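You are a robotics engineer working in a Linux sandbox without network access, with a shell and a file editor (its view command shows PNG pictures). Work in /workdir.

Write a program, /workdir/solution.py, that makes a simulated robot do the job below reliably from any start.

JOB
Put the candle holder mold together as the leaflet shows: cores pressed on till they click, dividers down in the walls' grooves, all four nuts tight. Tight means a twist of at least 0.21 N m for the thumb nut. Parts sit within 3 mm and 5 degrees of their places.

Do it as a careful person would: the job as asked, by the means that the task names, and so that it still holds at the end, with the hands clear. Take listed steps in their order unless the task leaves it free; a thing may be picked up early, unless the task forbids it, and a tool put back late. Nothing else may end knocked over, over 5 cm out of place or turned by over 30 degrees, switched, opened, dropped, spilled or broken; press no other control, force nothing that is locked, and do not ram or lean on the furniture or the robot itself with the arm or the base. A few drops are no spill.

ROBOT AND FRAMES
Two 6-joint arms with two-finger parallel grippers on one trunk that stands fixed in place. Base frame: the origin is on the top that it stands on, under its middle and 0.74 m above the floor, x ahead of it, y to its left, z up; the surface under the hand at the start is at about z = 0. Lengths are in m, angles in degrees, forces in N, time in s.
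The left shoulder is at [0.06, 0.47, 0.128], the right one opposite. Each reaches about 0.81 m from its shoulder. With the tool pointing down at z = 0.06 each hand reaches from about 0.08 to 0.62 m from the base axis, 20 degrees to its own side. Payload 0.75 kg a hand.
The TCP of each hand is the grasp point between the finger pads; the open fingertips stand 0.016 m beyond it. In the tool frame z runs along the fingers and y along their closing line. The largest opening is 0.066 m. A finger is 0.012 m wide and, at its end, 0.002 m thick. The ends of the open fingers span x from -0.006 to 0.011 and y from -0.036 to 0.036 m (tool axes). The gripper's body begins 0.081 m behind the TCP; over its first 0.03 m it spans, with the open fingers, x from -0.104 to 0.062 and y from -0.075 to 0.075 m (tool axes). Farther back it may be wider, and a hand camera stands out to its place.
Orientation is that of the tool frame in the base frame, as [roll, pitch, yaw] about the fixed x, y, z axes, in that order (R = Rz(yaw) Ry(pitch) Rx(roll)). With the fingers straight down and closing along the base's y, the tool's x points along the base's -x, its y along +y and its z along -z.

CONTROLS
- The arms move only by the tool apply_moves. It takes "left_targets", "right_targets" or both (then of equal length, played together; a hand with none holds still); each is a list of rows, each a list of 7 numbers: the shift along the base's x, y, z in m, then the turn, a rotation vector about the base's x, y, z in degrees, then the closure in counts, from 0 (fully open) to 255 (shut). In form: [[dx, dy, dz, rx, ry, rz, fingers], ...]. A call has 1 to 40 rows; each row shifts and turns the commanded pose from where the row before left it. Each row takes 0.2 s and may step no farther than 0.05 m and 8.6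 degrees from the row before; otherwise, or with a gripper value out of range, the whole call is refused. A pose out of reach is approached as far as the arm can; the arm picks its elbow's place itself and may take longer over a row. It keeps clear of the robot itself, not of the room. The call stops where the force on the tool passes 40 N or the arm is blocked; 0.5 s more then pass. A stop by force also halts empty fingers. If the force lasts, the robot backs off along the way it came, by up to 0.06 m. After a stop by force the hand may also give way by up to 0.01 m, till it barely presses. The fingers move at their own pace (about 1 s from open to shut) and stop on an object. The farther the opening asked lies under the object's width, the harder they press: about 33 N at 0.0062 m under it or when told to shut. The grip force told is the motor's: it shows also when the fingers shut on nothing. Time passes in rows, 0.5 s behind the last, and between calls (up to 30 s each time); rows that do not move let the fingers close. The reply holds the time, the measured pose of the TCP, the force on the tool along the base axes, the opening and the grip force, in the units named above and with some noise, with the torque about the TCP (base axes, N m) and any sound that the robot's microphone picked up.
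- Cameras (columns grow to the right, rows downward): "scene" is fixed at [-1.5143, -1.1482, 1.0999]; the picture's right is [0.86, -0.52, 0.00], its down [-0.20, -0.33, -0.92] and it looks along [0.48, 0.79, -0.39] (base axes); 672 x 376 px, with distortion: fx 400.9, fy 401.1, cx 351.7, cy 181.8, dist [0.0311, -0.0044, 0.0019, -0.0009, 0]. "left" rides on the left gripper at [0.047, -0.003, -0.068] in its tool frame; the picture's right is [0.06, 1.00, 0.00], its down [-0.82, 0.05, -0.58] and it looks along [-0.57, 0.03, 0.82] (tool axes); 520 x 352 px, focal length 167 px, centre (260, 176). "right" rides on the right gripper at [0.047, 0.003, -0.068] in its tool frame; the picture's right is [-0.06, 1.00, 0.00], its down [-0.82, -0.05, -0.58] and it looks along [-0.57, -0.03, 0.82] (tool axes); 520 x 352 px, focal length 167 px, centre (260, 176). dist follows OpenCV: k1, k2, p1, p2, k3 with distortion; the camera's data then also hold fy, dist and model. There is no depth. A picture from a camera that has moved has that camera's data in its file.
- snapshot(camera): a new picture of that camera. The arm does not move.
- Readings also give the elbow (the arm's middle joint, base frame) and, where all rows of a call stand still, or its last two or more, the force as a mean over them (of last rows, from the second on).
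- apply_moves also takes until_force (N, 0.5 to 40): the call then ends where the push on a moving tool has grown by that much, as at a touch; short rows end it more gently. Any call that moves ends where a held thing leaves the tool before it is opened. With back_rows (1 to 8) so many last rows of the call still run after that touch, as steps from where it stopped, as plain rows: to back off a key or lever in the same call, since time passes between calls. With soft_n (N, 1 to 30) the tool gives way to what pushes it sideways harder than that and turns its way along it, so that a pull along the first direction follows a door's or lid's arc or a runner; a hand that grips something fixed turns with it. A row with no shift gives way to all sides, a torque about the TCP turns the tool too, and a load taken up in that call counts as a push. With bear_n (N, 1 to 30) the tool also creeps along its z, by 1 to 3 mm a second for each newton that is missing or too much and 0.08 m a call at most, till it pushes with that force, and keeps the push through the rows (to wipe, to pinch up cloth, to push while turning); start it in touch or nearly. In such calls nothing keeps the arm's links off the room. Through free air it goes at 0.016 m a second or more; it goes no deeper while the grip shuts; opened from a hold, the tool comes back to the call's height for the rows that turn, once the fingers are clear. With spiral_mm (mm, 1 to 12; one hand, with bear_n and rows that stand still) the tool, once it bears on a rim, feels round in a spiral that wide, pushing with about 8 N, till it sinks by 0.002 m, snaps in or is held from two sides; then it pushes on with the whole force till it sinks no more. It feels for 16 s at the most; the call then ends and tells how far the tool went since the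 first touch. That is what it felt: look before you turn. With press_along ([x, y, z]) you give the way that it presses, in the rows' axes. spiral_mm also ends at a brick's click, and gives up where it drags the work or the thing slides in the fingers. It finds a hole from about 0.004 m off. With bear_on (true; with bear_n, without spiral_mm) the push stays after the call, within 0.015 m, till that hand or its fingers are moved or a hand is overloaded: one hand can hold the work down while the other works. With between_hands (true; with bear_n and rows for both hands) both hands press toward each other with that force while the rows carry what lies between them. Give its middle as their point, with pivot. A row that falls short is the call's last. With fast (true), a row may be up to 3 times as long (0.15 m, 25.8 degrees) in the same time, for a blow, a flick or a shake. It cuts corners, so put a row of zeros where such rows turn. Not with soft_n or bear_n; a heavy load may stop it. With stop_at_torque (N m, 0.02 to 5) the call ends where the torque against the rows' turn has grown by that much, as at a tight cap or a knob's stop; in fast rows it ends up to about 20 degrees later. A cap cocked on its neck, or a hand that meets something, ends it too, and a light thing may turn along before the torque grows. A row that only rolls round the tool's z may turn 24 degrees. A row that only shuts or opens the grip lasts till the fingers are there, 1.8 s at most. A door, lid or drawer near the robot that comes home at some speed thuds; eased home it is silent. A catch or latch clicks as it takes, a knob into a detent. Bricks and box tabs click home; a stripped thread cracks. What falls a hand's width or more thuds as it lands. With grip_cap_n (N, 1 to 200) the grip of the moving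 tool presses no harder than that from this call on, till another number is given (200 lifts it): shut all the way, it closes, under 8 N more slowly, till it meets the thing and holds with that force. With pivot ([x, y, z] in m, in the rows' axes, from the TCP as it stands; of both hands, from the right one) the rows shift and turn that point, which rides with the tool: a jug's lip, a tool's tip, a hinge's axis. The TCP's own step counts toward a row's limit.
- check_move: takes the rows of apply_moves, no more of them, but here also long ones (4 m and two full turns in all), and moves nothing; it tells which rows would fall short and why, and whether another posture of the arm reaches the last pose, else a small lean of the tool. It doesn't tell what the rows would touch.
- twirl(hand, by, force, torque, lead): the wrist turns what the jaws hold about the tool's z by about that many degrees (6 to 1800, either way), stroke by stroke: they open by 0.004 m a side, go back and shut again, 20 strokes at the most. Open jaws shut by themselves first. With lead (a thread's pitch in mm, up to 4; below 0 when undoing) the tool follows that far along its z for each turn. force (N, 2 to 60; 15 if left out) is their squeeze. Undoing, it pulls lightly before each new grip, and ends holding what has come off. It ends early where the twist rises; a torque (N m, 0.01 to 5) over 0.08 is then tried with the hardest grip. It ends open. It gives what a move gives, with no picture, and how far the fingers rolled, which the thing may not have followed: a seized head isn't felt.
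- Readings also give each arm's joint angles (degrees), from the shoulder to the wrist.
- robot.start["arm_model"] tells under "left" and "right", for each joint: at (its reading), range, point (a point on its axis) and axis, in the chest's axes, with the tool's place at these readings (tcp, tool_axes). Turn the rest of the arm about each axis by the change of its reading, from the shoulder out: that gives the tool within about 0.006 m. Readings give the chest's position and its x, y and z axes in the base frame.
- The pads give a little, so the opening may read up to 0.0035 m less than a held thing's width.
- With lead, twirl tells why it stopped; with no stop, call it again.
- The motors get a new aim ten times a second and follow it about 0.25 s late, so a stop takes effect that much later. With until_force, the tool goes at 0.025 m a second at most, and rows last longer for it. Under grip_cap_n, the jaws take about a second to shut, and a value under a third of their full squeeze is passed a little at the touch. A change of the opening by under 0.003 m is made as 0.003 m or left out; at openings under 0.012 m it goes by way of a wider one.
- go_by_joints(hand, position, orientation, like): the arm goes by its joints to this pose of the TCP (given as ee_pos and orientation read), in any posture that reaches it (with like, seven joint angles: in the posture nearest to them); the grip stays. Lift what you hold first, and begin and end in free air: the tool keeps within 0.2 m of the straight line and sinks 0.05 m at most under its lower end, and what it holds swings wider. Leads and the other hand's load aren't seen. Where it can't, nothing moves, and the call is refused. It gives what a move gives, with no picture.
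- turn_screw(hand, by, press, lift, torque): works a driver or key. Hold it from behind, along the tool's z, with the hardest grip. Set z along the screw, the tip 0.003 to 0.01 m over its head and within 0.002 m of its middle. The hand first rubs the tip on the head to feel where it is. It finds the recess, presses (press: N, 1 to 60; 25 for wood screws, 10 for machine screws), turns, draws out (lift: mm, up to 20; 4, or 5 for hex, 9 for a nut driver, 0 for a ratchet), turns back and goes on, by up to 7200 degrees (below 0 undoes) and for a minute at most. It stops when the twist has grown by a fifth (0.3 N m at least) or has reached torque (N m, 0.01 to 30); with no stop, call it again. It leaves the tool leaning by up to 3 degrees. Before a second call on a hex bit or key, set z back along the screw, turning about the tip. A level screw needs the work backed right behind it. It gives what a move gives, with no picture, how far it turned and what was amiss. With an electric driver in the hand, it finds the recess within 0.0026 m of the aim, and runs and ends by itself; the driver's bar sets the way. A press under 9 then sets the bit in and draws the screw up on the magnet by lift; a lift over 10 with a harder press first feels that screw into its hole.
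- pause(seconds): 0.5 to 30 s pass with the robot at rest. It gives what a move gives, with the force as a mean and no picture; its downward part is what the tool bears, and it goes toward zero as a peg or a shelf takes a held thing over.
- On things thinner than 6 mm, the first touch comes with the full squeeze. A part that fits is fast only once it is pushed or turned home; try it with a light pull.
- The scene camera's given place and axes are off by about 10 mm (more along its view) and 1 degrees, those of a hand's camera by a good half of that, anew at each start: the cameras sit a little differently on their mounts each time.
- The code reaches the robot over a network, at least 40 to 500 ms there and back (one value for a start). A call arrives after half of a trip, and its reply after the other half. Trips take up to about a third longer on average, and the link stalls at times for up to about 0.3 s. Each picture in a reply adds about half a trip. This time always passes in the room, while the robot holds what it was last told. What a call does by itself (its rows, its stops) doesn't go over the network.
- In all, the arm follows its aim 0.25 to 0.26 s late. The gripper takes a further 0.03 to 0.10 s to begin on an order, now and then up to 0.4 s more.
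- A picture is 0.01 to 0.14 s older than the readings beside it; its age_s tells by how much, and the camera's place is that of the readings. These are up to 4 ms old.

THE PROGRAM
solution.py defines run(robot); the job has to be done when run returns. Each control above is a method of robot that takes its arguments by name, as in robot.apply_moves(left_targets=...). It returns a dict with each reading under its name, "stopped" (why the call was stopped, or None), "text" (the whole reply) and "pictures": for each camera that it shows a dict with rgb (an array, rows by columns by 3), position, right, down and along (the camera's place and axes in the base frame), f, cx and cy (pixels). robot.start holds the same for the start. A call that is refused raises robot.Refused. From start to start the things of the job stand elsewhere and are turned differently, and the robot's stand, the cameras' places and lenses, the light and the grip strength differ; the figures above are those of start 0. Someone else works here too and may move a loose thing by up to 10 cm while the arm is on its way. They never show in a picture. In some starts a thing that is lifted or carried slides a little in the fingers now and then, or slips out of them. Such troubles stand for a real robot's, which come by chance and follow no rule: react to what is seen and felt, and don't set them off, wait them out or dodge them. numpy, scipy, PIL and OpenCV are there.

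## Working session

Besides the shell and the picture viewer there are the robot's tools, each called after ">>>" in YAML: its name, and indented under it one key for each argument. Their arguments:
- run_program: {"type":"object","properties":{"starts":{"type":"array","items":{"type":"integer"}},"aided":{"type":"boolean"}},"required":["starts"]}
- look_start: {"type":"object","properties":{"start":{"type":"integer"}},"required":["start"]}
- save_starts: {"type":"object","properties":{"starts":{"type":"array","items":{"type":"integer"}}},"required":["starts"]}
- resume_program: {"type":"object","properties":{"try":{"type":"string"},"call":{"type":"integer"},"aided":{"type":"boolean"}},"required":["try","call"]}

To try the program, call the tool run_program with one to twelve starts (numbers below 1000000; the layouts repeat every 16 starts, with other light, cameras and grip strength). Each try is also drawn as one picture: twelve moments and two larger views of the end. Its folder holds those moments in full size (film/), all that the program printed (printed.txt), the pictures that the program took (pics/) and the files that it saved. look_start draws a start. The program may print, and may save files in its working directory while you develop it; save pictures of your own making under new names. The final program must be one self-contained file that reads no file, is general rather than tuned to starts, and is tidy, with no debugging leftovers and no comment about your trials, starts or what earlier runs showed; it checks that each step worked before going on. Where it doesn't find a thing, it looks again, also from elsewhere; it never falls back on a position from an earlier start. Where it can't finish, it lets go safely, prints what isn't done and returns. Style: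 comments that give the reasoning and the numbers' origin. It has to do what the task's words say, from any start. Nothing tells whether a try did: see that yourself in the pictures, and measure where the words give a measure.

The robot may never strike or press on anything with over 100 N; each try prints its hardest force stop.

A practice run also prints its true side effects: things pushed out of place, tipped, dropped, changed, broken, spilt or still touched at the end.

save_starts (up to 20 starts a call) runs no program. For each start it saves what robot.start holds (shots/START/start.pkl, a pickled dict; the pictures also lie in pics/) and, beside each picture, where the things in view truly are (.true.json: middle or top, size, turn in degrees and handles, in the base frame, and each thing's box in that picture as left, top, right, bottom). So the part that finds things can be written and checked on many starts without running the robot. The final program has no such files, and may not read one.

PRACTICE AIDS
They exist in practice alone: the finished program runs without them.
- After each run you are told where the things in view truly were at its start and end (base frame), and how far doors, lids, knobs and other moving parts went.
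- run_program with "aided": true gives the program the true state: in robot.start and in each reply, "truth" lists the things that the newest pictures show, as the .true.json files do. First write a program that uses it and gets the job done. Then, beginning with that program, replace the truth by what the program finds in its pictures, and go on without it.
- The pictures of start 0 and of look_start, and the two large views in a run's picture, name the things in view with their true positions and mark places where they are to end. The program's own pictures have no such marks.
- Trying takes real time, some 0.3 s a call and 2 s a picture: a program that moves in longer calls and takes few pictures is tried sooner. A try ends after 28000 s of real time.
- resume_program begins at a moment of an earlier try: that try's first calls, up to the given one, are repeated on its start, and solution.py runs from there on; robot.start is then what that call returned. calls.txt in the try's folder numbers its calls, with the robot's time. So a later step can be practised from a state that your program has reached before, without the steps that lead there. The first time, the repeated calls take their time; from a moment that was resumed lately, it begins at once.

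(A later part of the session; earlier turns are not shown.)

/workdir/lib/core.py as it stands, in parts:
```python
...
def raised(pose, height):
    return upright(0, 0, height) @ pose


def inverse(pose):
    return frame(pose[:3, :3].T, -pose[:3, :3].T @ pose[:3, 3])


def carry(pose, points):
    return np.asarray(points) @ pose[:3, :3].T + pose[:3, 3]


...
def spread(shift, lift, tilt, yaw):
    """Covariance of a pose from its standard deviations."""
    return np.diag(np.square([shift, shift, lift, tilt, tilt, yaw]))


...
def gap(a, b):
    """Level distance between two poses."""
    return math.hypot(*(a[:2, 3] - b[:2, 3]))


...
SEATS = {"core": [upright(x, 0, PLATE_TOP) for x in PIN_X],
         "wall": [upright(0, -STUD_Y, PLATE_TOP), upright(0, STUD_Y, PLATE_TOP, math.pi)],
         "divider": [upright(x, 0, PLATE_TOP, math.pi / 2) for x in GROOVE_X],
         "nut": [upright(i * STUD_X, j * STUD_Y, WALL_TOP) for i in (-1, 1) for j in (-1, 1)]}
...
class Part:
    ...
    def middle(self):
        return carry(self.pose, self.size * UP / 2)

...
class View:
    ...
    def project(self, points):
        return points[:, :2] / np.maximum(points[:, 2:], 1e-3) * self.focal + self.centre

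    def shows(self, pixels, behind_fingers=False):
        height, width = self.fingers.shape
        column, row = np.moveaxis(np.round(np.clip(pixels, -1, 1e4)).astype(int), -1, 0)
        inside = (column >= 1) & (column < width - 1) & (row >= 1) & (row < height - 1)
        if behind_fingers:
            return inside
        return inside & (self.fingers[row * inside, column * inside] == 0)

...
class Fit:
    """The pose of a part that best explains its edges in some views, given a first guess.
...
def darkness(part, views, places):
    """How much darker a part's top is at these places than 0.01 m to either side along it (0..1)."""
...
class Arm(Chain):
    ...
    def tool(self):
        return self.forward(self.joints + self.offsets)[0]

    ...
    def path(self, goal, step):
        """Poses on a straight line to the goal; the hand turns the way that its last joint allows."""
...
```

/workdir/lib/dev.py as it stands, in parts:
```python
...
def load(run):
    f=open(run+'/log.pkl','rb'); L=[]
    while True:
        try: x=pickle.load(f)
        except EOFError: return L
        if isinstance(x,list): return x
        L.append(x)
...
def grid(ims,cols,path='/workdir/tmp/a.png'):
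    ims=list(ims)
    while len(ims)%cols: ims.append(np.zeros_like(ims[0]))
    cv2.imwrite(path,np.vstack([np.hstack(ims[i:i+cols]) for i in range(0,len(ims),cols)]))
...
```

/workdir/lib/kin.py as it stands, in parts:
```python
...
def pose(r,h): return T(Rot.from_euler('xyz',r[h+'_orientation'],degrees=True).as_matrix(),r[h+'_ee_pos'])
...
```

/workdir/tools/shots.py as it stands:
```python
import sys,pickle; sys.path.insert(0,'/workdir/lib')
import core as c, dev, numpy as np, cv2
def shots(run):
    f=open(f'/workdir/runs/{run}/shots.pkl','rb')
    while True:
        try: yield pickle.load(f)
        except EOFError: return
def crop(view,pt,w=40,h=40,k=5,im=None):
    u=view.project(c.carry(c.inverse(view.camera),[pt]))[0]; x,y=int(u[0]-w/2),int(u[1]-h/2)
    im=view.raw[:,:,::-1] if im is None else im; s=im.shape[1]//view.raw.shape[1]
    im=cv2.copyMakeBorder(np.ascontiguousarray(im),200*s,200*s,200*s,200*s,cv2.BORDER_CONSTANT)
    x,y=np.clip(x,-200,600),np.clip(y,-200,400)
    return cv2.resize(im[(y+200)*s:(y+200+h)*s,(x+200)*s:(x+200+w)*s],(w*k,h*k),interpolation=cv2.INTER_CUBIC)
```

View /workdir/tmp/a.png

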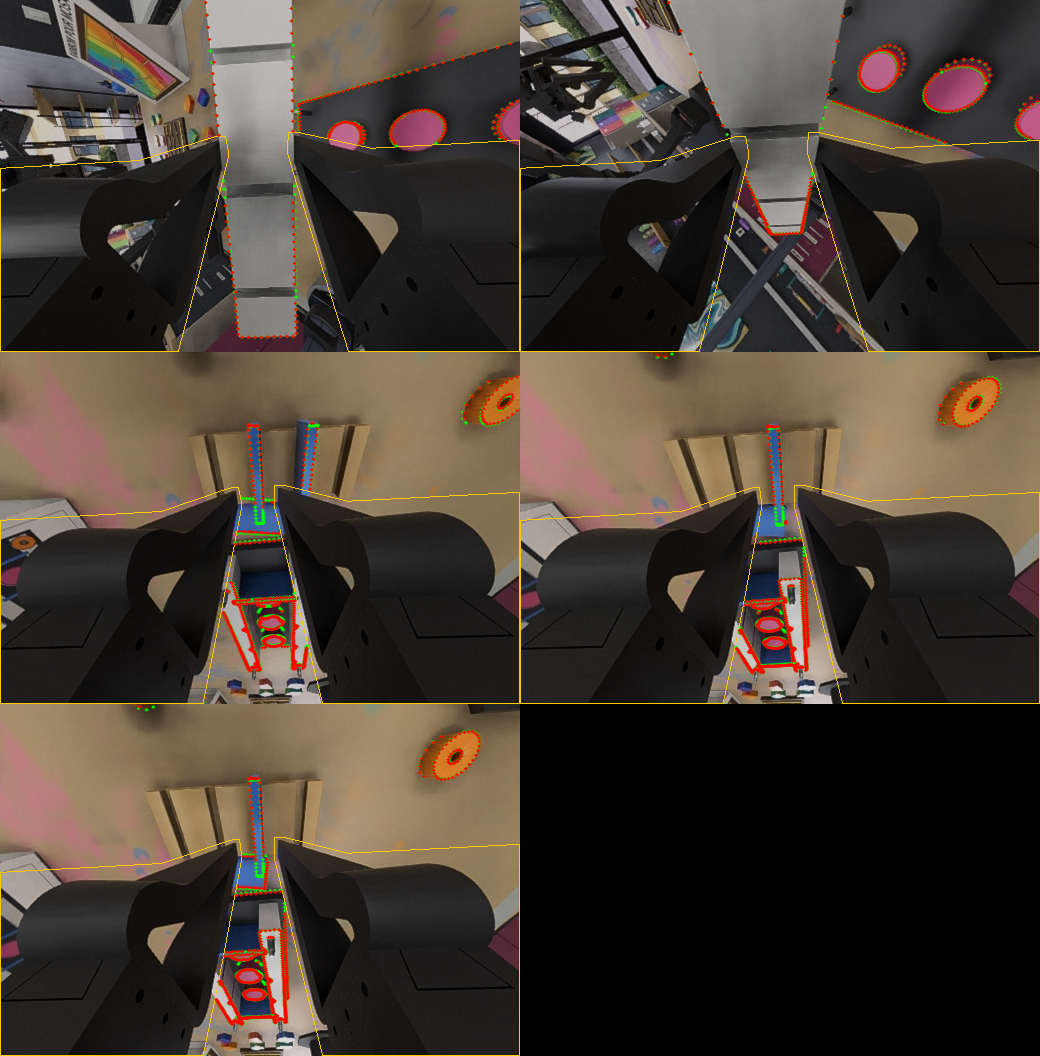

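```bash
cd /workdir && sed -n '/^\[168\]/,/^\[177\]/p' runs/021_start65/log.txt | cut -c1-170; ls runs/021_start65/v01[67]*; for s in 60 61 62 63 64 66 67; do grep -E "SLIP|TRUE" runs/021_start$s/log.txt | awk '{k=$2$3$4$5$6} !(k in s){s[k]=1; print}' | tail -4 | cut -c1-100 | sed "s/^/$s /"; done
```

```text
[168]    shut right tcp [186.4  -14.42  33.51] err [-0.52 -0.23 -0.55] F [-0.5  0.5  0.6] op 39.9 t 446.8
[168] plan wall right handover 0.009
[170]     inhand wall [-0.49 -0.39 -6.08] [-0.08  1.78 -0.13] 66/78 sd [0.56 0.08 0.42] 
[170]        est-truth (rel plate) [ 0.32 -0.37 -1.64] tilt 46 plate [0.287, -0.069, 0.038] -87.0
[173]     locate wall [-0.21 -1.83 -0.72] [ 0.17 -0.82 -0.09] 62/113 sd [0.65 1.12 0.7 ] BAD
[176] TROUBLE the wall is not where it was
[180]     inhand wall [-0.46 -0.28 -0.41] [-0.11  0.18  0.01] 62/79 sd [0.55 0.08 0.43] 
[182]    down right tcp [400.54 -19.42  25.84] err [-0.55  0.87  0.87] F [-0.8 -2.   1.8] op 39.9 t 499.4
[186]     locate wall [0. 0. 0.] [0. 0. 0.] 0/0 sd [4.07 4.07 0.71] BAD
[214] find_mold [(869, 902), (869, 902), (35, 550), (16, 583), (158, 1007), (76, 1098)] [282.39 -66.73]
[214] loose [('wall', [198.0, 148.0, 0.0]), ('nut', [108.0, -343.0, 0.0]), ('nut', [388.0, -476.0, 0.0]), ('nut', [328.0, -395.0, 0.0]), ('nut', [495.0, -375.0, 0.0]), ('
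[222] fallen wall (True, array([400.99,  -0.34,  10.14]), 0, -89)
[222] TRUE wall [0.406, -0.003, 0.011] tilt 90 yaw -90.0
[225]     locate wall [-0.88  0.04 -0.31] [-0.1   0.04 -0.09] 84/92 sd [2.44 0.3  0.71] 
[227]    at right tcp [401.6  -15.33  21.84] err [-0.42  0.57 -0.97] F [-2.3 -2.2 -0.4] op 57.7 t 629.8
[228]    shut right tcp [402.51 -14.24  22.44] err [-1.33 -0.52 -1.57] F [-1.5 -1.   0.6] op 39.9 t 631.3
[228] plan wall right handover 0.009
[230]     inhand wall [ 0.15  0.47 -0.74] [-0.08 -0.39  0.13] 75/84 sd [0.67 0.08 0.2 ] 
[230]        est-truth (rel plate) [-2.26  0.48 -2.07] tilt 134 plate [0.287, -0.069, 0.038] -87.0
[233]     locate wall [-0.45 -1.41  0.06] [ 0.59 -0.64  0.01] 81/123 sd [2.21 0.95 0.47] 
[235]    at left tcp [277.76   6.02 215.75] err [-2.98 -1.97 -0.11] F [ 1.3 -0.6 -0.3] op 45.5 t 652.6
[236]    again left tcp [274.97   4.69 215.75] err [-0.19 -0.64 -0.11] F [-0.7 -0.6  0. ] op 45.5 t 654.4
[237]    shut left tcp [276.4    4.44 216.63] err [-1.62 -0.39 -0.99] F [-1.1  0.   0.9] op 21.7 t 655.9
[243]     inhand wall [-0.32  0.42 -0.43] [-0.1   0.52  0.39] 75/102 sd [0.65 0.2  0.12] 
[245]    down left tcp [401.18  16.77  39.49] err [-1.2  -1.66  0.4 ] F [ 0.4 -0.3  3.8] op 21.7 t 686.1
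[249]     locate wall [ 2.21 -0.04 -0.68] [-0.01  0.04 -0.  ] 85/113 sd [1.12 0.12 0.53] 
[249] plan wall left direct 2.6 from [198.27 148.15] to [ 0.  42.5] lean 10
[252]     locate wall [-0.83  0.27 -0.44] [ 0.01  0.09 -0.02] 119/119 sd [0.09 0.11 0.2 ] 
[254]    at left tcp [202.54 148.09  37.78] err [ 0.38 -0.15 -0.2 ] F [-0.2 -0.3  0.7] op 40.6 t 706.7
[255]    shut left tcp [202.74 147.89  37.77] err [ 0.18  0.06 -0.2 ] F [-0.4 -0.8 -0.2] op 21.7 t 708.2
[257]     inhand wall [0.11 0.14 0.17] [ 0.17  0.13 -0.01] 90/102 sd [0.06 0.17 0.12] 
[257]     locate plate [-0.62 -0.33 -0.25] [ 0.03 -0.06 -0.04] 116/131 sd [0.08 0.12 0.26] 
[257]        est-truth (rel plate) [ 0.33 -0.99 -0.1 ] tilt 1 plate [0.287, -0.069, 0.038] -87.0
[259]     inhand wall [0.04 0.04 0.03] [0.07 0.02 0.  ] 91/102 sd [0.06 0.17 0.12] 
[259]     locate plate [-0.11 -0.21 -0.36] [ 0.03 -0.1  -0.08] 112/118 sd [0.08 0.11 0.27] 
[259]        est-truth (rel plate) [ 0.63 -1.    0.07] tilt 1 plate [0.287, -0.069, 0.038] -87.0
[260]   landed wall 0 aim [0. 0.] at [ 1.42 -0.37] -3.9
[261]     inhand wall [-0.18 -0.02 -0.02] [-0.02  0.24  0.02] 93/102 sd [0.06 0.17 0.12] 
[261]     locate plate [ 0.04  0.16 -0.09] [ 0.1  -0.08  0.04] 98/105 sd [0.08 0.12 0.26] 
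[261]        est-truth (rel plate) [ 0.37 -0.71  0.26] tilt 1 plate [0.287, -0.069, 0.038] -87.0
[261]   seen [ 1.27 -0.31] -3.9
[263]     inhand wall [-0.72 -0.04  0.15] [-0.07  1.26 -0.  ] 93/102 sd [0.06 0.17 0.11] 
[263]     locate plate [-0.12 -0.1  -0.08] [ 0.13 -0.1   0.05] 88/97 sd [0.08 0.12 0.25] 
[263]        est-truth (rel plate) [ 0.54 -1.42  7.38] tilt 1 plate [0.287, -0.069, 0.038] -87.0
[263]   sunk 49.1 [0.78 0.84] [-0.7  1.5 -0.8]
[265]     inhand wall [-0.03 -0.03 -0.02] [-0.04  0.   -0.02] 94/102 sd [0.06 0.17 0.11] 
[265]     locate plate [-0.14  0.19 -0.08] [ 0.13 -0.1   0.05] 80/88 sd [0.08 0.13 0.23] 
[265]        est-truth (rel plate) [ 1.34 -1.14 -0.31] tilt 1 plate [0.287, -0.069, 0.038] -87.0
[265]   sunk 26.3 [0.67 0.57] [ 0.7 -1.  -1.2]
[267]     inhand wall [-0.02 -0.06  0.01] [-0.07  0.03  0.03] 84/93 sd [0.06 0.18 0.11] 
[267]     locate plate [ 0.   -0.19 -0.17] [ 0.18 -0.14  0.02] 69/73 sd [0.08 0.13 0.21] 
[267]        est-truth (rel plate) [ 0.93 -1.09 -0.35] tilt 1 plate [0.287, -0.069, 0.038] -87.0
[267]   sunk 4.2 [0.61 0.28] [-0.7  1.  -1.9]
[272]     locate plate [ 0.12  0.38 -0.35] [ 0.21 -0.11  0.19] 145/163 sd [0.07 0.07 0.23] 
[272]     check wall [-0.59  0.87 -0.07] [ 0.68 -0.02 -0.12] 111/112 sd [0.14 0.67 0.33] 
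[272]        est-truth (rel plate) [ 1.57 -0.53  0.05] tilt 0 plate [0.287, -0.069, 0.038] -87.0
[272] plan wall right direct 2.4 from [399.66   0.33] to [  0.  -42.5] lean 10
[276]     locate wall [ 1.17 -0.07 -0.63] [ 0.02 -0.1  -0.08] 116/116 sd [0.16 0.11 0.25] 
[278]    at right tcp [399.9    1.04  37.36] err [-0.15  0.45  0.71] F [0.6 1.8 0.6] op 39.5 t 762.1
[279]    shut right tcp [400.2    0.94  37.35] err [-0.45  0.55  0.73] F [0.7 1.  0.8] op 21.7 t 763.6
[280] SLIP wall 12 of 20 [362. -33.  91.]
[283] TROUBLE slipped
[311] find_mold [(1438, 1668), (135, 1628), (1440, 1668), (86, 1357), (270, 1550), (167, 1648)] [282.41 -66.63]
[311] loose [('wall', [355.0, -35.0, 0.0]), ('nut', [108.0, -343.0, 0.0]), ('nut', [328.0, -396.0, 0.0]), ('nut', [389.0, -477.0, 0.0]), ('nut', [495.0, -375.0, 0.0]), ('
[311] TRUE wall [0.359, -0.038, 0.02] tilt 180 yaw -87.0
[311] plan wall right direct 3.0 from [354.63 -35.31] to [  0.  -42.5] lean 0
[314]     locate wall [ 0.32 -0.64 -0.48] [-0.   -0.   -0.15] 119/119 sd [0.14 0.11 0.25] 
[316]    at right tcp [355.52 -32.84  37.63] err [-0.38 -0.12 -0.11] F [-1.4 -2.3 -0.3] op 40.6 t 851.9
[317]    shut right tcp [356.12 -32.84  37.71] err [-0.98 -0.11 -0.19] F [ 0.4 -0.2 -0.2] op 21.7 t 853.5
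[319]     inhand wall [-0.04 -0.37 -0.47] [ 0.14 -0.22 -0.04] 102/103 sd [0.1  0.19 0.16] 
[319]     locate plate [ 0.43 -0.12 -0.83] [ 0.02 -0.03 -0.07] 120/125 sd [0.1  0.14 0.24] 
[319]        est-truth (rel plate) [ 0.62 -0.69  0.79] tilt 179 plate [0.287, -0.069, 0.038] -87.0
[321]     inhand wall [ 0.01 -0.01  0.01] [-0.01  0.    0.  ] 102/103 sd [0.1  0.19 0.16] 
[321]     locate plate [-0.09 -0.19 -0.61] [-0.02 -0.02 -0.04] 113/116 sd [0.1  0.15 0.25] 
[321]        est-truth (rel plate) [ 0.87 -0.43 -0.18] tilt 180 plate [0.287, -0.069, 0.038] -87.0
[322]   landed wall 0 aim [0. 0.] at [-0.59  0.19] -5.7
[323]     inhand wall [-0.07 -0.    0.12] [-0.03  0.1  -0.03] 101/103 sd [0.1  0.19 0.16] 
[323]     locate plate [-0.28  0.34 -0.81] [ 0.   -0.05  0.05] 121/133 sd [0.08 0.11 0.16] 
[323]        est-truth (rel plate) [ 0.55 -0.11 -0.24] tilt 180 plate [0.287, -0.069, 0.038] -87.0
[323]   seen [-0.38 -0.11] -5.6
[325]     inhand wall [0.01 0.   0.05] [-0.01  0.04 -0.  ] 101/103 sd [0.1  0.19 0.16] 
[325]     locate plate [ 0.11 -0.05 -0.79] [-0.03 -0.03  0.03] 99/110 sd [0.08 0.12 0.14] 
[325]        est-truth (rel plate) [ 0.14 -0.28  0.42] tilt 180 plate [0.287, -0.069, 0.038] -87.0
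[325]   sunk 33.4 [-0.58  0.33] [-0.6 -1.2 -3. ]
[327]     inhand wall [0.01 0.03 0.03] [ 0.02  0.01 -0.01] 90/94 sd [0.1  0.19 0.16] 
[327]     locate plate [-0.02  0.05 -0.42] [-0.04 -0.07 -0.05] 78/96 sd [0.09 0.14 0.13] 
[327]        est-truth (rel plate) [ 0.89 -0.14  0.19] tilt 180 plate [0.287, -0.069, 0.038] -87.0
[327]   sunk 14.5 [-0.4 -0.5] [ 0.5  1.5 -2. ]
[329]     inhand wall [-0.11  0.03 -0.1 ] [ 0.02  0.2  -0.  ] 88/91 sd [0.11 0.19 0.17] 
[329]     locate plate [-0.2   0.1  -0.39] [-0.05 -0.07  0.05] 69/82 sd [0.08 0.14 0.12] 
[329]        est-truth (rel plate) [ 0.82 -0.56 -0.34] tilt 180 plate [0.287, -0.069, 0.038] -87.0
[329]   sunk 1.0 [-0.97 -0.38] [-1.8 -1.  -2.5]
[334]     locate plate [ 0.24  0.03 -1.02] [-0.02 -0.08 -0.  ] 165/188 sd [0.07 0.11 0.16] 
[334]     check wall [-0.72 -0.57  0.98] [-0.06  0.16  0.  ] 109/109 sd [0.19 0.73 0.41] 
[334]        est-truth (rel plate) [ 0.95 -0.69  0.9 ] tilt 180 plate [0.287, -0.069, 0.038] -87.0
[334] plan divider right direct 1.8 from [ 218.13 -303.14] to [-103.5    0. ] lean 0
[337]     locate divider [-0.84 -0.09  0.24] [-0.02 -0.01  0.06] 66/66 sd [0.14 0.11 0.32] 
[339]    at right tcp [ 219.   -301.85   45.61] err [-0.8  -0.13 -0.37] F [-0.3  0.8 -0.8] op 23.4 t 896.4
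[340]    shut right tcp [ 218.22 -301.33   45.43] err [-0.02 -0.65 -0.19] F [0.2 0.1 0.7] op 4.9 t 898.0
[341] SLIP divider 20 of 27 [ 276. -194.   96.]
[344] TROUBLE slipped
[372] find_mold [(2355, 2563), (2353, 2562), (2350, 2562), (343, 1758), (730, 3562), (2347, 2559)] [282.11 -66.79]
[372] loose [('nut', [495.0, -375.0, 0.0]), ('nut', [388.0, -476.0, 0.0]), ('nut', [108.0, -343.0, 0.0]), ('nut', [328.0, -395.0, 0.0]), ('divider', [331.0, -303.0, 6.0])
[382] fallen divider (True, array([ 283.95, -247.19,    3.58]), 7, 173)
[382] TRUE wall [0.329, -0.067, 0.037] tilt 180 yaw -87.0
[382] TRUE divider [0.287, -0.249, 0.003] tilt 90 yaw -7.0
[382] TRUE divider [0.331, -0.305, 0.026] tilt 10 yaw -90.0
[382] plan divider right direct 1.5 from [ 331.47 -302.53] to [-103.5    0. ] lean 0
[385]     locate divider [-0.71 -0.21  0.65] [ 0.02 -0.06 -0.13] 56/66 sd [0.16 0.12 0.34] 
[387]    at right tcp [ 331.07 -302.38   45.2 ] err [0.62 1.1  0.45] F [-0.8  0.  -0.6] op 23.8 t 1031.1
[388]    shut right tcp [ 327.84 -301.58   45.11] err [3.85 0.29 0.54] F [-3.6 -1.   0. ] op 5.3 t 1032.7
[390]     inhand divider [ 0.25  0.68 -0.19] [ 0.17 -0.24 -0.11] 37/46 sd [0.55 0.21 0.57] 
[390]     locate plate [ 0.11 -0.15 -0.33] [ 0.    0.09 -0.14] 393/416 sd [0.07 0.06 0.1 ] 
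[390]     locate plate [ 0.18  0.06 -0.58] [ 0.08  0.15 -0.05] 165/175 sd [0.12 0.11 0.13] 
[390]        est-truth (rel plate) [ 0.82 -0.52  1.18] tilt 1 plate [0.287, -0.069, 0.038] -87.0
[392]     inhand divider [ 0.28  0.03 -0.34] [ 0.02 -0.27  0.08] 41/48 sd [0.12 0.17 0.24] 
[392]     locate plate [-0.19  0.14  0.17] [-0.09  0.03  0.05] 297/319 sd [0.07 0.06 0.09] 
[392]     locate plate [ 0.41  0.05 -0.14] [ 0.    0.01 -0.05] 97/97 sd [0.11 0.15 0.16] 
[392]        est-truth (rel plate) [ 0.81 -0.33  0.61] tilt 0 plate [0.287, -0.069, 0.038] -87.0
[393]   landed divider 0 aim [0. 0.] at [0.87 2.37] 0.5
[394]     inhand divider [-1.92  0.12  1.87] [-0.06  2.09 -0.18] 41/49 sd [0.13 0.2  0.23] 
[394]     locate plate [-0.11 -0.26 -0.15] [-0.02  0.    0.04] 278/304 sd [0.06 0.05 0.08] 
[394]     locate plate [ 0.24 -0.03 -0.24] [-0.    0.02 -0.06] 89/89 sd [0.09 0.15 0.14] 
[394]        est-truth (rel plate) [-0.4  -0.24  2.19] tilt 1 plate [0.287, -0.069, 0.038] -87.0
[394]   seen [-1.33  2.33] 3.2
[397]     inhand divider [ 0.93 -0.1  -0.85] [-0.09 -1.    0.13] 43/49 sd [0.13 0.19 0.23] 
[397]     locate plate [-0.72  0.11  0.28] [-0.21  0.09  0.13] 290/321 sd [0.07 0.06 0.09] 
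[397]     locate plate [ 0.63  0.22 -0.2 ] [0.01 0.01 0.01] 93/93 sd [0.1  0.15 0.15] 
[397]        est-truth (rel plate) [ 0.7  -0.14  1.39] tilt 2 plate [0.287, -0.069, 0.038] -87.0
[398]   landed divider 1 aim [ 0.4 -0.7] at [0.41 0.21] -6.9
[399]     inhand divider [-1.78 -0.06  1.62] [-0.2   1.93 -0.13] 38/43 sd [0.61 0.2  0.6 ] 
[399]     locate plate [-0.52 -0.33  0.05] [-0.31  0.1  -0.02] 251/285 sd [0.08 0.06 0.09] 
[399]     locate plate [ 0.58  0.32 -0.31] [ 0.01 -0.01 -0.01] 80/80 sd [0.09 0.15 0.16] 
[399]        est-truth (rel plate) [-1.06 -0.21  2.72] tilt 1 plate [0.287, -0.069, 0.038] -87.0
[399]   seen [-1.34  0.1 ] -4.2
[401]     inhand divider [-0.99  0.05  1.35] [ 0.08  0.87 -0.11] 37/40 sd [0.73 0.2  0.69] 
[401]     locate plate [-0.78 -0.12 -0.05] [-0.36  0.1   0.  ] 177/214 sd [0.08 0.07 0.09] 
[401]     locate plate [ 0.52  0.37 -0.47] [0.02 0.04 0.01] 68/68 sd [0.09 0.15 0.2 ] 
[401]        est-truth (rel plate) [-0.83 -0.83  4.3 ] tilt 2 plate [0.287, -0.069, 0.038] -87.0
[401]   sunk 17.8 [-1.82  0.65] [ 0.8  0.8 -1.3]
[403]     inhand divider [-0.21  0.03 -1.6 ] [ 0.11  1.91 -0.19] 33/38 sd [0.83 0.21 0.77] 
[403]     locate plate [-0.18 -0.71 -0.04] [-0.45  0.04 -0.02] 154/182 sd [0.04 0.07 0.06] 
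[403]     locate plate [ 0.18  0.31 -0.04] [-0.18  0.06  0.03] 72/73 sd [0.07 0.12 0.15] 
[403]        est-truth (rel plate) [-0.32 -0.44  2.36] tilt 0 plate [0.287, -0.069, 0.038] -87.0
[403]   sunk 3.4 [-0.61  0.99] [-2.3 -2.8  9.5]
[408]     locate plate [-0.39 -0.2  -0.2 ] [-0.26  0.08 -0.02] 318/340 sd [0.06 0.06 0.08] 
[408]     check divider [-0.73  1.26  2.1 ] [0.53 2.32 0.02] 56/57 sd [1.04 0.91 1.16] 
[408]        est-truth (rel plate) [-0.49 -0.14  2.62] tilt 0 plate [0.287, -0.069, 0.038] -87.0
[408] plan divider right direct 2.5 from [ 290.18 -303.59] to [103.5   0. ] lean 0
[411]     locate divider [-1.82  0.2   0.06] [ 0.   -0.   -0.02] 38/66 sd [0.15 0.13 0.71] BAD
[411] TROUBLE the divider is not where it was
[438] find_mold [(1400, 1547), (20, 533), (1403, 1548), (298, 1056), (434, 1771), (1403, 1534)] [282.51 -66.91]
[438] loose [('nut', [107.0, -343.0, 0.0]), ('nut', [388.0, -476.0, 0.0]), ('nut', [495.0, -375.0, 0.0]), ('nut', [328.0, -395.0, 0.0]), ('divider', [290.0, -303.0, 6.0])
[438] UNSEEN divider [0.287, -0.249, 0.003] tilt 90 yaw -7.0
[438] TRUE wall [0.33, -0.066, 0.037] tilt 180 yaw -87.0
[438] TRUE divider [0.287, -0.249, 0.003] tilt 90 yaw -7.0
[438] plan divider right direct 2.6 from [ 290.05 -303.19] to [103.5   0. ] lean 0
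[441]     locate divider [-0.61 -0.01  0.07] [ 0.01 -0.01 -0.08] 43/66 sd [0.15 0.13 0.71] 
[443]    at right tcp [ 291.69 -301.54   44.82] err [-1.64 -0.27  0.25] F [ 0.5  0.8 -0.8] op 24.5 t 1158.0
[444]    shut right tcp [ 290.99 -301.42   44.93] err [-0.93 -0.38  0.14] F [0.4 0.  0.1] op 4.9 t 1159.5
[446]     inhand divider [-0.31 -1.61 -2.33] [-0.07  0.7   0.03] 38/43 sd [0.61 0.21 0.64] 
[446]     locate plate [ 0.56 -0.27 -0.09] [-0.26  0.1   0.  ] 363/399 sd [0.09 0.07 0.12] 
[446]     locate plate [ 0.56  0.06 -0.07] [-0.18  0.01  0.01] 169/176 sd [0.11 0.1  0.14] 
[446]        est-truth (rel plate) [ 0.02 -0.71 -0.01] tilt 0 plate [0.287, -0.069, 0.038] -87.0
[448]     inhand divider [ 0.34 -0.1  -0.38] [-0.11 -0.38  0.07] 44/47 sd [0.13 0.17 0.25] 
[448]     locate plate [-0.58  0.22  0.23] [-0.21  0.12 -0.04] 287/319 sd [0.09 0.08 0.11] 
[448]     locate plate [ 0.38  0.21 -0.31] [ 0.01  0.01 -0.01] 101/101 sd [0.12 0.15 0.17] 
[448]        est-truth (rel plate) [ 0.24 -0.9   0.1 ] tilt 0 plate [0.287, -0.069, 0.038] -87.0
[449]   landed divider 0 aim [0. 0.] at [0.8  0.64] -5.3
[450]     inhand divider [-2.56  0.05  2.63] [-0.11  2.82 -0.11] 39/41 sd [0.57 0.21 0.59] 
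[450]     locate plate [-0.45 -0.18  0.38] [-0.24  0.07  0.02] 260/297 sd [0.08 0.06 0.09] 
[450]     locate plate [ 0.32  0.25 -0.28] [ 0.01  0.04 -0.  ] 86/86 sd [0.1  0.15 0.14] 
[450]        est-truth (rel plate) [-1.37 -0.03  2.25] tilt 1 plate [0.287, -0.069, 0.038] -87.0
[450]   seen [-1.66  0.78] -0.9
[453]     inhand divider [ 2.14 -0.04 -6.36] [ 0.1  -1.76  0.03] 42/45 sd [0.13 0.18 0.27] 
[453]     locate plate [-0.27 -0.19  0.23] [-0.18  0.18  0.02] 295/321 sd [0.08 0.07 0.11] 
[453]     locate plate [ 0.4   0.17 -0.27] [ 0.01  0.05 -0.  ] 96/96 sd [0.12 0.15 0.16] 
[453]        est-truth (rel plate) [ 0.34 -0.78  0.24] tilt 2 plate [0.287, -0.069, 0.038] -87.0
[454]   landed divider 1 aim [ 0.5  -0.23] at [-0.24 -0.51] -5.0
[455]     inhand divider [-0.64  0.15 -2.56] [0.16 1.04 0.07] 37/39 sd [0.68 0.22 0.71] 
[455]     locate plate [-0.32 -0.36  0.33] [-0.23  0.12  0.01] 265/303 sd [0.07 0.06 0.09] 
[455]     locate plate [ 0.35  0.23 -0.21] [ 0.01  0.09 -0.  ] 92/92 sd [0.1  0.15 0.14] 
[455]        est-truth (rel plate) [-0.32 -0.14  0.24] tilt 1 plate [0.287, -0.069, 0.038] -87.0
[455]   seen [-1.01 -0.41] -6.9
[457]     inhand divider [-0.76 -0.07  0.71] [-0.1   0.68 -0.1 ] 35/37 sd [1.07 0.22 1.08] 
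[457]     locate plate [-0.77 -0.13  0.23] [-0.66  0.05  0.09] 218/264 sd [0.06 0.06 0.06] 
[457]     locate plate [-0.11  0.58 -0.27] [-0.08  0.   -0.  ] 75/77 sd [0.1  0.14 0.2 ] 
[457]        est-truth (rel plate) [-0.39 -0.04  1.07] tilt 0 plate [0.287, -0.069, 0.038] -87.0
[457]   sunk 12.6 [-1.82 -0.43] [-0.8 -2.3 -1.5]
[459]     inhand divider [-0.38 -0.03  0.87] [-0.04  0.19  0.01] 34/37 sd [1.1  0.22 1.1 ] 
[459]     locate plate [-0.09 -0.61  0.31] [-0.69  0.11  0.04] 184/211 sd [0.06 0.06 0.07] 
[459]     locate plate [-0.04  0.55 -0.07] [-0.14  0.04  0.  ] 72/72 sd [0.09 0.13 0.17] 
[459]        est-truth (rel plate) [-1.07 -0.24  2.04] tilt 1 plate [0.287, -0.069, 0.038] -87.0
[459]   sunk 2.2 [-1.15  0.66] [1.9 2.7 4.8]
[464]     locate plate [ 0.54 -0.6   0.1 ] [-0.6  -0.   -0.05] 301/333 sd [0.07 0.06 0.08] 
[464]     check divider [-2.02 -0.28  1.18] [ 0.49  1.28 -0.35] 57/57 sd [0.98 0.9  1.09] 
[464]        est-truth (rel plate) [-0.4  -0.45  2.18] tilt 0 plate [0.287, -0.069, 0.038] -87.0
[464] plan divider right direct 3.0 from [ 254.07 -303.09] to [-34.5   0. ] lean 0
[467]     locate divider [-2.08 -0.13  0.06] [ 0.   -0.    0.22] 38/66 sd [0.15 0.13 0.71] BAD
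[467] TROUBLE the divider is not where it was
[494] find_mold [(1790, 2007), (37, 356), (1788, 2007), (434, 1734), (478, 1908), (1791, 2004)] [282.14 -66.96]
[494] loose [('nut', [329.0, -395.0, 0.0]), ('nut', [108.0, -343.0, 0.0]), ('nut', [495.0, -375.0, 0.0]), ('nut', [388.0, -476.0, 0.0]), ('divider', [254.0, -303.0, 6.0])
[504] fallen divider (True, array([ 284.01, -247.27,    3.78]), 6, 173)
[504] TRUE wall [0.33, -0.067, 0.037] tilt 180 yaw -87.0
[504] TRUE divider [0.287, -0.249, 0.003] tilt 90 yaw -7.0
[504] plan divider right direct 3.0 from [ 254.28 -303.08] to [-34.5   0. ] lean 0
[507]     locate divider [-2.19  0.18  0.06] [ 0.   -0.    0.09] 38/66 sd [0.15 0.13 0.71] BAD
[507] TROUBLE the divider is not where it was
[534] find_mold [(2216, 2467), (39, 485), (2204, 2462), (335, 1685), (709, 3371), (2206, 2460)] [282.21 -67.05]
[534] loose [('nut', [495.0, -375.0, 0.0]), ('nut', [329.0, -396.0, 0.0]), ('nut', [389.0, -476.0, 0.0]), ('nut', [108.0, -343.0, 0.0]), ('divider', [254.0, -302.0, 6.0])
[544] fallen divider (True, array([ 283.93, -247.  ,    3.38]), 1, 173)
[544] TRUE wall [0.33, -0.067, 0.037] tilt 180 yaw -87.0
[544] TRUE divider [0.287, -0.249, 0.003] tilt 90 yaw -7.0
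[544] plan divider right direct 3.5 from [ 253.93 -302.37] to [-34.5   0. ] lean 0
[547]     locate divider [-2.48 -0.45  0.06] [ 0.   -0.01  0.64] 39/66 sd [0.15 0.13 0.71] BAD
[547] TROUBLE the divider is not where it was
[574] find_mold [(1375, 1523), (15, 700), (1377, 1524), (298, 1012), (433, 1752), (1377, 1513)] [282.56 -67.07]
[574] loose [('nut', [108.0, -343.0, 0.0]), ('nut', [388.0, -476.0, 0.0]), ('nut', [495.0, -374.0, 0.0]), ('nut', [328.0, -396.0, 0.0]), ('divider', [254.0, -303.0, 6.0])
[574] UNSEEN divider [0.287, -0.249, 0.003] tilt 90 yaw -7.0
[574] TRUE wall [0.33, -0.067, 0.037] tilt 180 yaw -87.0
[574] TRUE divider [0.287, -0.249, 0.003] tilt 90 yaw -7.0
[574] plan divider right direct 3.7 from [ 254.07 -302.98] to [-34.5   0. ] lean 0
[577]     locate divider [-1.    0.03  1.08] [ 0.   -0.08 -0.02] 56/64 sd [0.18 0.12 0.36] 
[579]    at right tcp [ 252.85 -303.83   44.98] err [ 1.25 -0.09  1.1 ] F [ 0.3  0.7 -1.8] op 24.1 t 1519.2
[580]    shut right tcp [ 253.75 -304.04   45.16] err [0.36 0.12 0.92] F [0.3 0.2 0.6] op 4.9 t 1520.8
[583]     inhand divider [ 0.19 -1.17 -0.42] [-0.03  0.41  0.16] 38/43 sd [0.57 0.21 0.59] 
[583]     locate plate [0.55 0.05 0.44] [ 0.54  0.11 -0.02] 375/427 sd [0.05 0.07 0.09] 
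[583]     locate plate [-0.48 -0.31  0.06] [0.23 0.11 0.03] 192/204 sd [0.06 0.1  0.1 ] 
[583]        est-truth (rel plate) [1.26 0.56 0.57] tilt 1 plate [0.287, -0.069, 0.038] -87.0
[585]     inhand divider [ 0.71 -0.14 -0.74] [-0.08 -0.75  0.14] 44/48 sd [0.12 0.17 0.24] 
[585]     locate plate [0.39 0.21 0.53] [ 0.64  0.12 -0.02] 313/368 sd [0.04 0.06 0.08] 
[585]     locate plate [-0.42 -0.66 -0.3 ] [-0.02  0.1   0.02] 139/139 sd [0.06 0.14 0.12] 
[585]        est-truth (rel plate) [-0.22 -0.4   0.49] tilt 0 plate [0.287, -0.069, 0.038] -87.0
[586]   landed divider 0 aim [0. 0.] at [-0.36  0.97] -8.1
[587]     inhand divider [-2.02  0.06  2.02] [-0.12  2.31 -0.16] 33/42 sd [0.69 0.21 0.69] 
[587]     locate plate [0.27 0.68 0.62] [ 0.8   0.08 -0.04] 267/323 sd [0.04 0.07 0.06] 
[587]     locate plate [-0.31 -0.81 -0.28] [-0.02  0.07 -0.01] 117/118 sd [0.06 0.14 0.11] 
[587]        est-truth (rel plate) [ 1.42 -0.25  1.94] tilt 0 plate [0.287, -0.069, 0.038] -87.0
[587]   seen [-2.27  0.96] -4.6
[589]     inhand divider [-0.58  0.05  0.61] [ 0.1   0.48 -0.1 ] 34/41 sd [0.86 0.21 0.82] 
[589]     locate plate [0.01 0.84 0.77] [ 0.84  0.09 -0.01] 230/279 sd [0.04 0.07 0.05] 
[589]     locate plate [-0.29 -0.84 -0.09] [-0.01  0.02 -0.01] 95/96 sd [0.07 0.15 0.14] 
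[589]        est-truth (rel plate) [2.11 0.08 2.59] tilt 2 plate [0.287, -0.069, 0.038] -87.0
[589]   sunk 15.9 [-2.36  0.65] [-1.6 -1.3  0. ]
[591]     inhand divider [ 0.22 -0.04 -0.37] [ 0.03 -0.02 -0.14] 34/39 sd [0.86 0.21 0.82] 
[591]     locate plate [0.43 0.69 0.76] [0.88 0.11 0.01] 194/240 sd [0.04 0.07 0.05] 
[591]     locate plate [-0.26 -0.78  0.01] [ 0.09 -0.01 -0.01] 86/88 sd [0.07 0.14 0.12] 
[591]        est-truth (rel plate) [ 1.55 -0.06  1.95] tilt 2 plate [0.287, -0.069, 0.038] -87.0
[591]   sunk 3.2 [-1.78 -0.37] [-3.2 -2.3  6.2]
[596]     locate plate [0.39 1.23 0.58] [0.89 0.12 0.02] 322/378 sd [0.04 0.07 0.07] 
[596]     check divider [-2.46  0.58  2.09] [ 0.1   1.87 -0.02] 58/58 sd [0.98 0.9  1.09] 
[596]        est-truth (rel plate) [ 2.17 -0.16  2.49] tilt 0 plate [0.287, -0.069, 0.038] -87.0
[596] TROUBLE no divider is in sight that a hand could bring to its place
[623] find_mold [(1715, 1933), (36, 338), (1710, 1934), (420, 1639), (477, 1873), (1716, 1931)] [282.33 -66.9 ]
[623] loose [('nut', [108.0, -343.0, 0.0]), ('nut', [495.0, -375.0, 0.0]), ('nut', [388.0, -477.0, 0.0]), ('nut', [328.0, -395.0, 0.0])]
[633] fallen divider (True, array([ 284.  , -247.29,    3.67]), 7, 173)
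[633] TRUE wall [0.33, -0.067, 0.037] tilt 180 yaw -87.0
[633] TRUE divider [0.287, -0.249, 0.003] tilt 90 yaw -7.0
[633] TROUBLE no divider is in sight that a hand could bring to its place
[660] find_mold [(2152, 2413), (26, 442), (2150, 2414), (338, 1623), (711, 3230), (2148, 2412)] [282.27 -66.91]
[660] loose [('nut', [495.0, -375.0, 0.0]), ('nut', [329.0, -396.0, 0.0]), ('nut', [108.0, -343.0, 0.0]), ('nut', [389.0, -476.0, 0.0])]
[670] fallen divider (True, array([ 283.94, -247.  ,    3.07]), 2, 173)
[670] TRUE wall [0.33, -0.067, 0.037] tilt 180 yaw -87.0
[670] TRUE divider [0.287, -0.249, 0.003] tilt 90 yaw -7.0
[670] TROUBLE no divider is in sight that a hand could bring to its place
[697] find_mold [(1326, 1509), (20, 501), (1324, 1501), (296, 1024), (431, 1678), (1326, 1498)] [282.55 -67.11]
[697] loose [('nut', [108.0, -343.0, 0.0]), ('nut', [388.0, -476.0, 0.0]), ('nut', [328.0, -396.0, 0.0]), ('nut', [495.0, -375.0, 0.0]), ('divider', [292.0, -165.0, 0.0])
[697] UNSEEN divider [0.287, -0.249, 0.003] tilt 90 yaw -7.0
[697] TRUE wall [0.33, -0.067, 0.037] tilt 180 yaw -87.0
[697] TRUE divider [0.287, -0.249, 0.003] tilt 90 yaw -7.0
[697] TROUBLE no divider is in sight that a hand could bring to its place
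[723] find_mold [(1735, 1959), (37, 335), (1736, 1959), (438, 1682), (470, 1867), (1734, 1955)] [282.35 -66.89]
[723] loose [('nut', [108.0, -343.0, 0.0]), ('nut', [495.0, -375.0, 0.0]), ('nut', [329.0, -395.0, 0.0]), ('nut', [388.0, -476.0, 0.0])]
[733] fallen divider (True, array([ 283.96, -247.26,    3.76]), 6, 173)
[733] TRUE wall [0.33, -0.067, 0.037] tilt 180 yaw -87.0
[733] TRUE divider [0.287, -0.249, 0.003] tilt 90 yaw -7.0
[733] TROUBLE no divider is in sight that a hand could bring to its place
[760] find_mold [(2148, 2421), (24, 446), (2148, 2421), (336, 1622), (738, 3244), (2150, 2419)] [282.22 -67.13]
[760] loose [('nut', [495.0, -375.0, 0.0]), ('nut', [329.0, -396.0, 0.0]), ('nut', [389.0, -476.0, 0.0]), ('nut', [108.0, -343.0, 0.0])]
[770] fallen divider (True, array([ 283.93, -247.15,    3.56]), 1, 173)
[770] TRUE wall [0.33, -0.067, 0.037] tilt 180 yaw -87.0
[770] TRUE divider [0.287, -0.249, 0.003] tilt 90 yaw -7.0
[770] TROUBLE no divider is in sight that a hand could bring to its place
[797] find_mold [(1324, 1514), (20, 499), (1325, 1509), (303, 1024), (431, 1689), (1328, 1499)] [282.85 -66.98]
[797] loose [('nut', [108.0, -343.0, 0.0]), ('nut', [329.0, -396.0, 0.0]), ('nut', [388.0, -476.0, 0.0]), ('nut', [495.0, -375.0, 0.0]), ('divider', [293.0, -165.0, 0.0])
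[797] UNSEEN divider [0.287, -0.249, 0.003] tilt 90 yaw -7.0
[797] TRUE wall [0.33, -0.067, 0.037] tilt 180 yaw -87.0
[797] TRUE divider [0.287, -0.249, 0.003] tilt 90 yaw -7.0
[797] TROUBLE no divider is in sight that a hand could bring to its place
runs/021_start65/v0165_above.jpg
runs/021_start65/v0170_offer.jpg
runs/021_start65/v0173_above.jpg
60 [58] SLIP core 12 of 23 [360. -96.  94.]
60 [143] SLIP core 21 of 25 [277.  95.  94.]
60 [184] TRUE core [0.256, 0.082, 0.037] tilt 90 yaw -62.0
61 [162] TRUE nut [0.495, -0.232, 0.007] tilt 0 yaw 122.0
61 [162] TRUE nut [0.427, -0.267, 0.007] tilt 0 yaw -125.0
61 [162] TRUE nut [0.251, -0.395, 0.007] tilt 0 yaw -71.0
61 [162] TRUE nut [0.506, -0.297, 0.007] tilt 0 yaw 148.0
62 [590] SLIP nut 26 of 37 [404. -49. 100.]
62 [700] TRUE nut [0.146, 0.146, 0.064] tilt 180 yaw 115.0
62 [809] TRUE nut [0.146, 0.145, 0.064] tilt 180 yaw 131.0
62 [973] TRUE nut [0.147, 0.146, 0.064] tilt 180 yaw -73.0
63 [99] SLIP core 25 of 75 [ 274. -118.   95.]
63 [131] TRUE core [0.272, -0.14, 0.02] tilt 90 yaw -14.0
64 [370] TRUE core [0.366, -0.034, 0.009] tilt 180 yaw -119.0
64 [465] TRUE core [0.119, -0.138, 0.009] tilt 180 yaw 147.0
64 [559] TRUE core [0.119, -0.134, 0.009] tilt 180 yaw 6.0
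64 [747] TRUE core [0.122, -0.133, 0.009] tilt 180 yaw -76.0
66 [345] TRUE core [0.293, -0.1, 0.009] tilt 180 yaw -162.0
66 [439] TRUE core [0.29, -0.1, 0.009] tilt 180 yaw 24.0
66 [532] TRUE core [0.29, -0.065, 0.009] tilt 180 yaw 4.0
66 [625] TRUE core [0.289, -0.096, 0.009] tilt 180 yaw 65.0
67 [207] TRUE wall [0.234, 0.219, 0.011] tilt 90 yaw -162.0
67 [288] SLIP divider 15 of 26 [ 277. -195.   98.]
67 [329] TRUE divider [0.267, -0.209, 0.013] tilt 57 yaw -173.0
67 [329] TRUE divider [0.309, -0.255, 0.026] tilt 10 yaw -90.0
```

```bash
cd /workdir; ls runs/021_start6[02346]/stock* | tr '\n' ' ' | sed 's/runs\/021_//g'; cat > tools/stock.py <<'E'
import sys,pickle,glob; sys.path.insert(0,'/workdir/tools')
from shots import *
def stocks(run):
    for f in sorted(glob.glob(f'/workdir/runs/{run}/stock*.pkl')):
        yield (int(f[-8:-4]),)+pickle.load(open(f,'rb'))
def stock(run,n): return pickle.load(open(f'/workdir/runs/{run}/stock{n:04d}.pkl','rb'))
def odd(T): 
    o={}
    for t in T:
        k=dev.KIND.get(t['name'])
        if k and k!='plate' and t['tilt']>15: o[k,tuple(np.round(np.array(t['centre'])*100))]=t
    return list(o.values())
def near(V,p,n=6):
    ok=[]
    for v in V:
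        L=c.carry(c.inverse(v.camera),[p]); u=v.project(L)
        if L[0,2]>.02 and v.shows(u)[0]: ok.append((np.linalg.norm(L),len(ok),v))
    return [v for _,_,v in sorted(ok)[:n]]
E
cat > tmp/v2.py <<'E'
import sys; sys.path.insert(0,'/workdir/tools')
from stock import *
ims=[]
for run,i in (('021_start60',1),('021_start63',0),('021_start64',1),('021_start62',-1)):
    n,b,V,T=list(stocks(run))[i]; o=[t for t in odd(T) if dev.KIND[t['name']] in c.ROUND]
    print(run,n,[(t['name'],t['centre'],t['tilt']) for t in o],len(V))
    if not o: continue
    p=o[0]['centre']; r=[crop(v,p,60,60,3) for v in near(V,p)]
    ims+=r+[np.zeros_like(r[0])]*(6-len(r))
dev.grid(ims,6)
E
python3 tmp/v2.py
```

```text
start60/stock0063.pkl start60/stock0148.pkl start60/stock0185.pkl start60/stock0211.pkl start60/stock0248.pkl start60/stock0285.pkl start60/stock0322.pkl start62/stock0075.pkl start62/stock0143.pkl start62/stock0204.pkl start62/stock0306.pkl start62/stock0482.pkl start62/stock0539.pkl start62/stock0596.pkl start62/stock0664.pkl start62/stock0719.pkl start62/stock0773.pkl start62/stock0827.pkl start62/stock0883.pkl start62/stock0937.pkl start63/stock0105.pkl start63/stock0131.pkl start63/stock0157.pkl start63/stock0183.pkl start63/stock0220.pkl start63/stock0246.pkl start64/stock0062.pkl start64/stock0127.pkl start64/stock0251.pkl start64/stock0344.pkl start64/stock0439.pkl start64/stock0533.pkl start64/stock0626.pkl start64/stock0721.pkl start66/stock0062.pkl start66/stock0166.pkl start66/stock0226.pkl start66/stock0319.pkl start66/stock0413.pkl start66/stock0506.pkl start66/stock0599.pkl start66/stock0693.pkl 021_start60 148 [('round mold core', [0.256, 0.082, 0.037], 90)] 15
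021_start63 105 [('round mold core', [0.272, -0.14, 0.02], 90)] 10
021_start64 127 [('round mold core', [0.336, -0.199, 0.009], 180)] 15
021_start62 937 [('thumb nut', [0.147, 0.146, 0.064], 180)] 15
```

View /workdir/tmp/a.png

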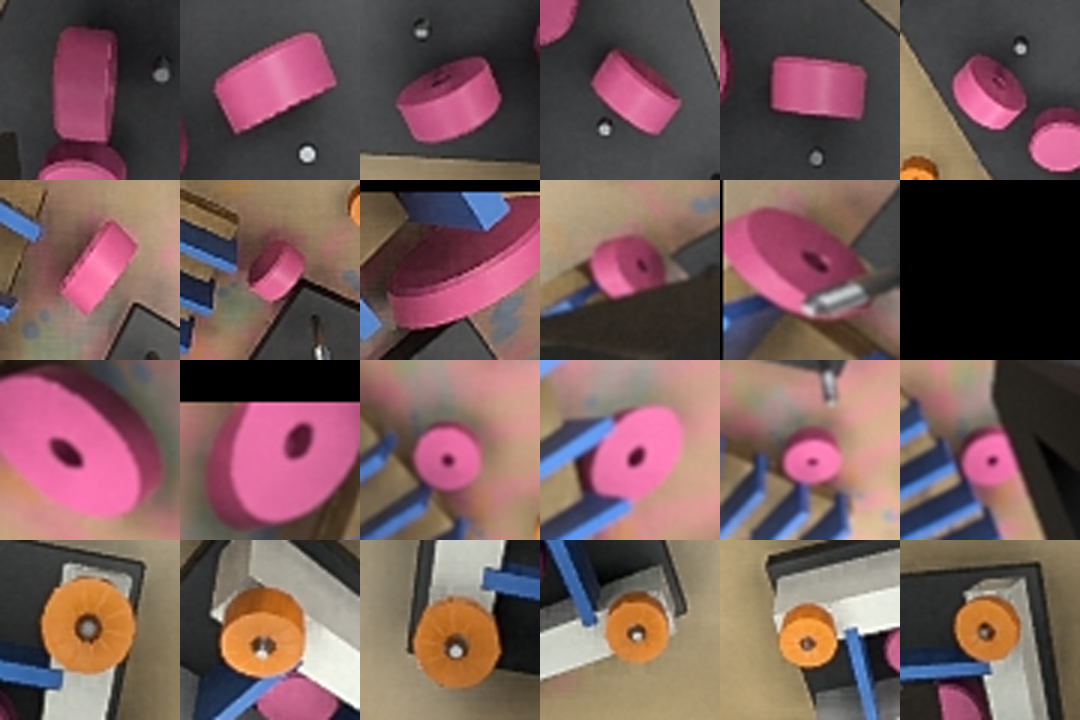

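```bash
cd /workdir && cat > tmp/v3.py <<'E'
import sys,glob,os; sys.path.insert(0,'/workdir/tools')
from stock import *
D=[];N=[]
for r in sorted(glob.glob('runs/02[01]_start*')):
    r=os.path.basename(r)
    if not os.path.exists(f'runs/{r}/shots.pkl'): continue
    for n,tag,view,parts,part,truth in shots(r):
        if tag=='above':
            p=min(parts,key=lambda p:np.linalg.norm(p.middle()-view.tool[:3,3]))
            if p.kind=='core':
                T=[t for t in truth if t['name']=='round mold core']
                if T: t=min(T,key=lambda t:np.linalg.norm(t['centre']-p.middle())); D.append((t['tilt'],c.darkness(p,[view],[(0,0)])))
        if tag=='done' and part.kind=='nut':
            T=[t for t in truth if t['name']=='thumb nut']; t=min(T,key=lambda t:np.linalg.norm(t['centre']-part.middle()))
            pl=parts[0]; seat=min(c.SEATS['nut'],key=lambda s:c.gap(pl.pose@s,part.pose)); out=[]
            for g in (part.pose,pl.pose@c.raised(seat,.008),pl.pose@seat):
                f=c.Fit(part,[view],g,c.spread(.002,.003,1.5*c.DEG,c.DEG),(6,3,2),parts); out+=[(c.inverse(pl.pose@seat)@f.pose)[2,3]*1e3,f.share]
            N.append([t['tilt'],t['centre'][2]*1e3-64,(c.inverse(pl.pose@seat)@part.pose)[2,3]*1e3]+out)
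D=np.array(D);N=np.array(N); np.set_printoptions(precision=2,suppress=True)
print('dark up',np.percentile(D[D[:,0]<30,1],[0,50,100]),'flipped',np.percentile(D[D[:,0]>150,1],[0,50,100]))
u=N[N[:,0]<30]; print(len(u)); print(np.percentile(u,[0,5,50,95,100],axis=0)); print(N[N[:,0]>30])
E
python3 tmp/v3.py | head -30
```

```text
dark up [-0.07 -0.    0.08] flipped [0.6  0.7  0.91]
51
[[ 0.    7.    6.47  6.39  0.75  6.15  0.75  2.59  0.15]
 [ 0.    7.    7.38  6.55  0.78  6.54  0.78  5.98  0.78]
 [ 0.    7.   11.    7.87  0.88  7.72  0.89  7.38  0.87]
 [ 0.    7.   13.23  9.17  1.    8.98  1.    8.73  1.  ]
 [ 0.    8.   13.52  9.43  1.    9.24  1.    8.9   1.  ]]
[[180.     0.    11.03  11.39   0.13   9.64   0.11   0.48   0.98]
 [180.     0.    12.18   3.31   0.93   2.01   0.93   0.14   0.92]
 [180.     0.    10.62   2.14   0.93   2.48   0.93   0.21   0.92]
 [180.     0.     9.54   2.18   0.89   1.98   0.91  -0.35   0.91]
 [180.     0.    10.88   2.23   1.     1.68   1.     0.72   1.  ]
 [180.     0.    10.12   2.45   0.9    2.38   0.9    0.02   0.92]
 [180.     0.    10.16   2.15   0.92   1.74   0.92  -0.29   0.92]]
```

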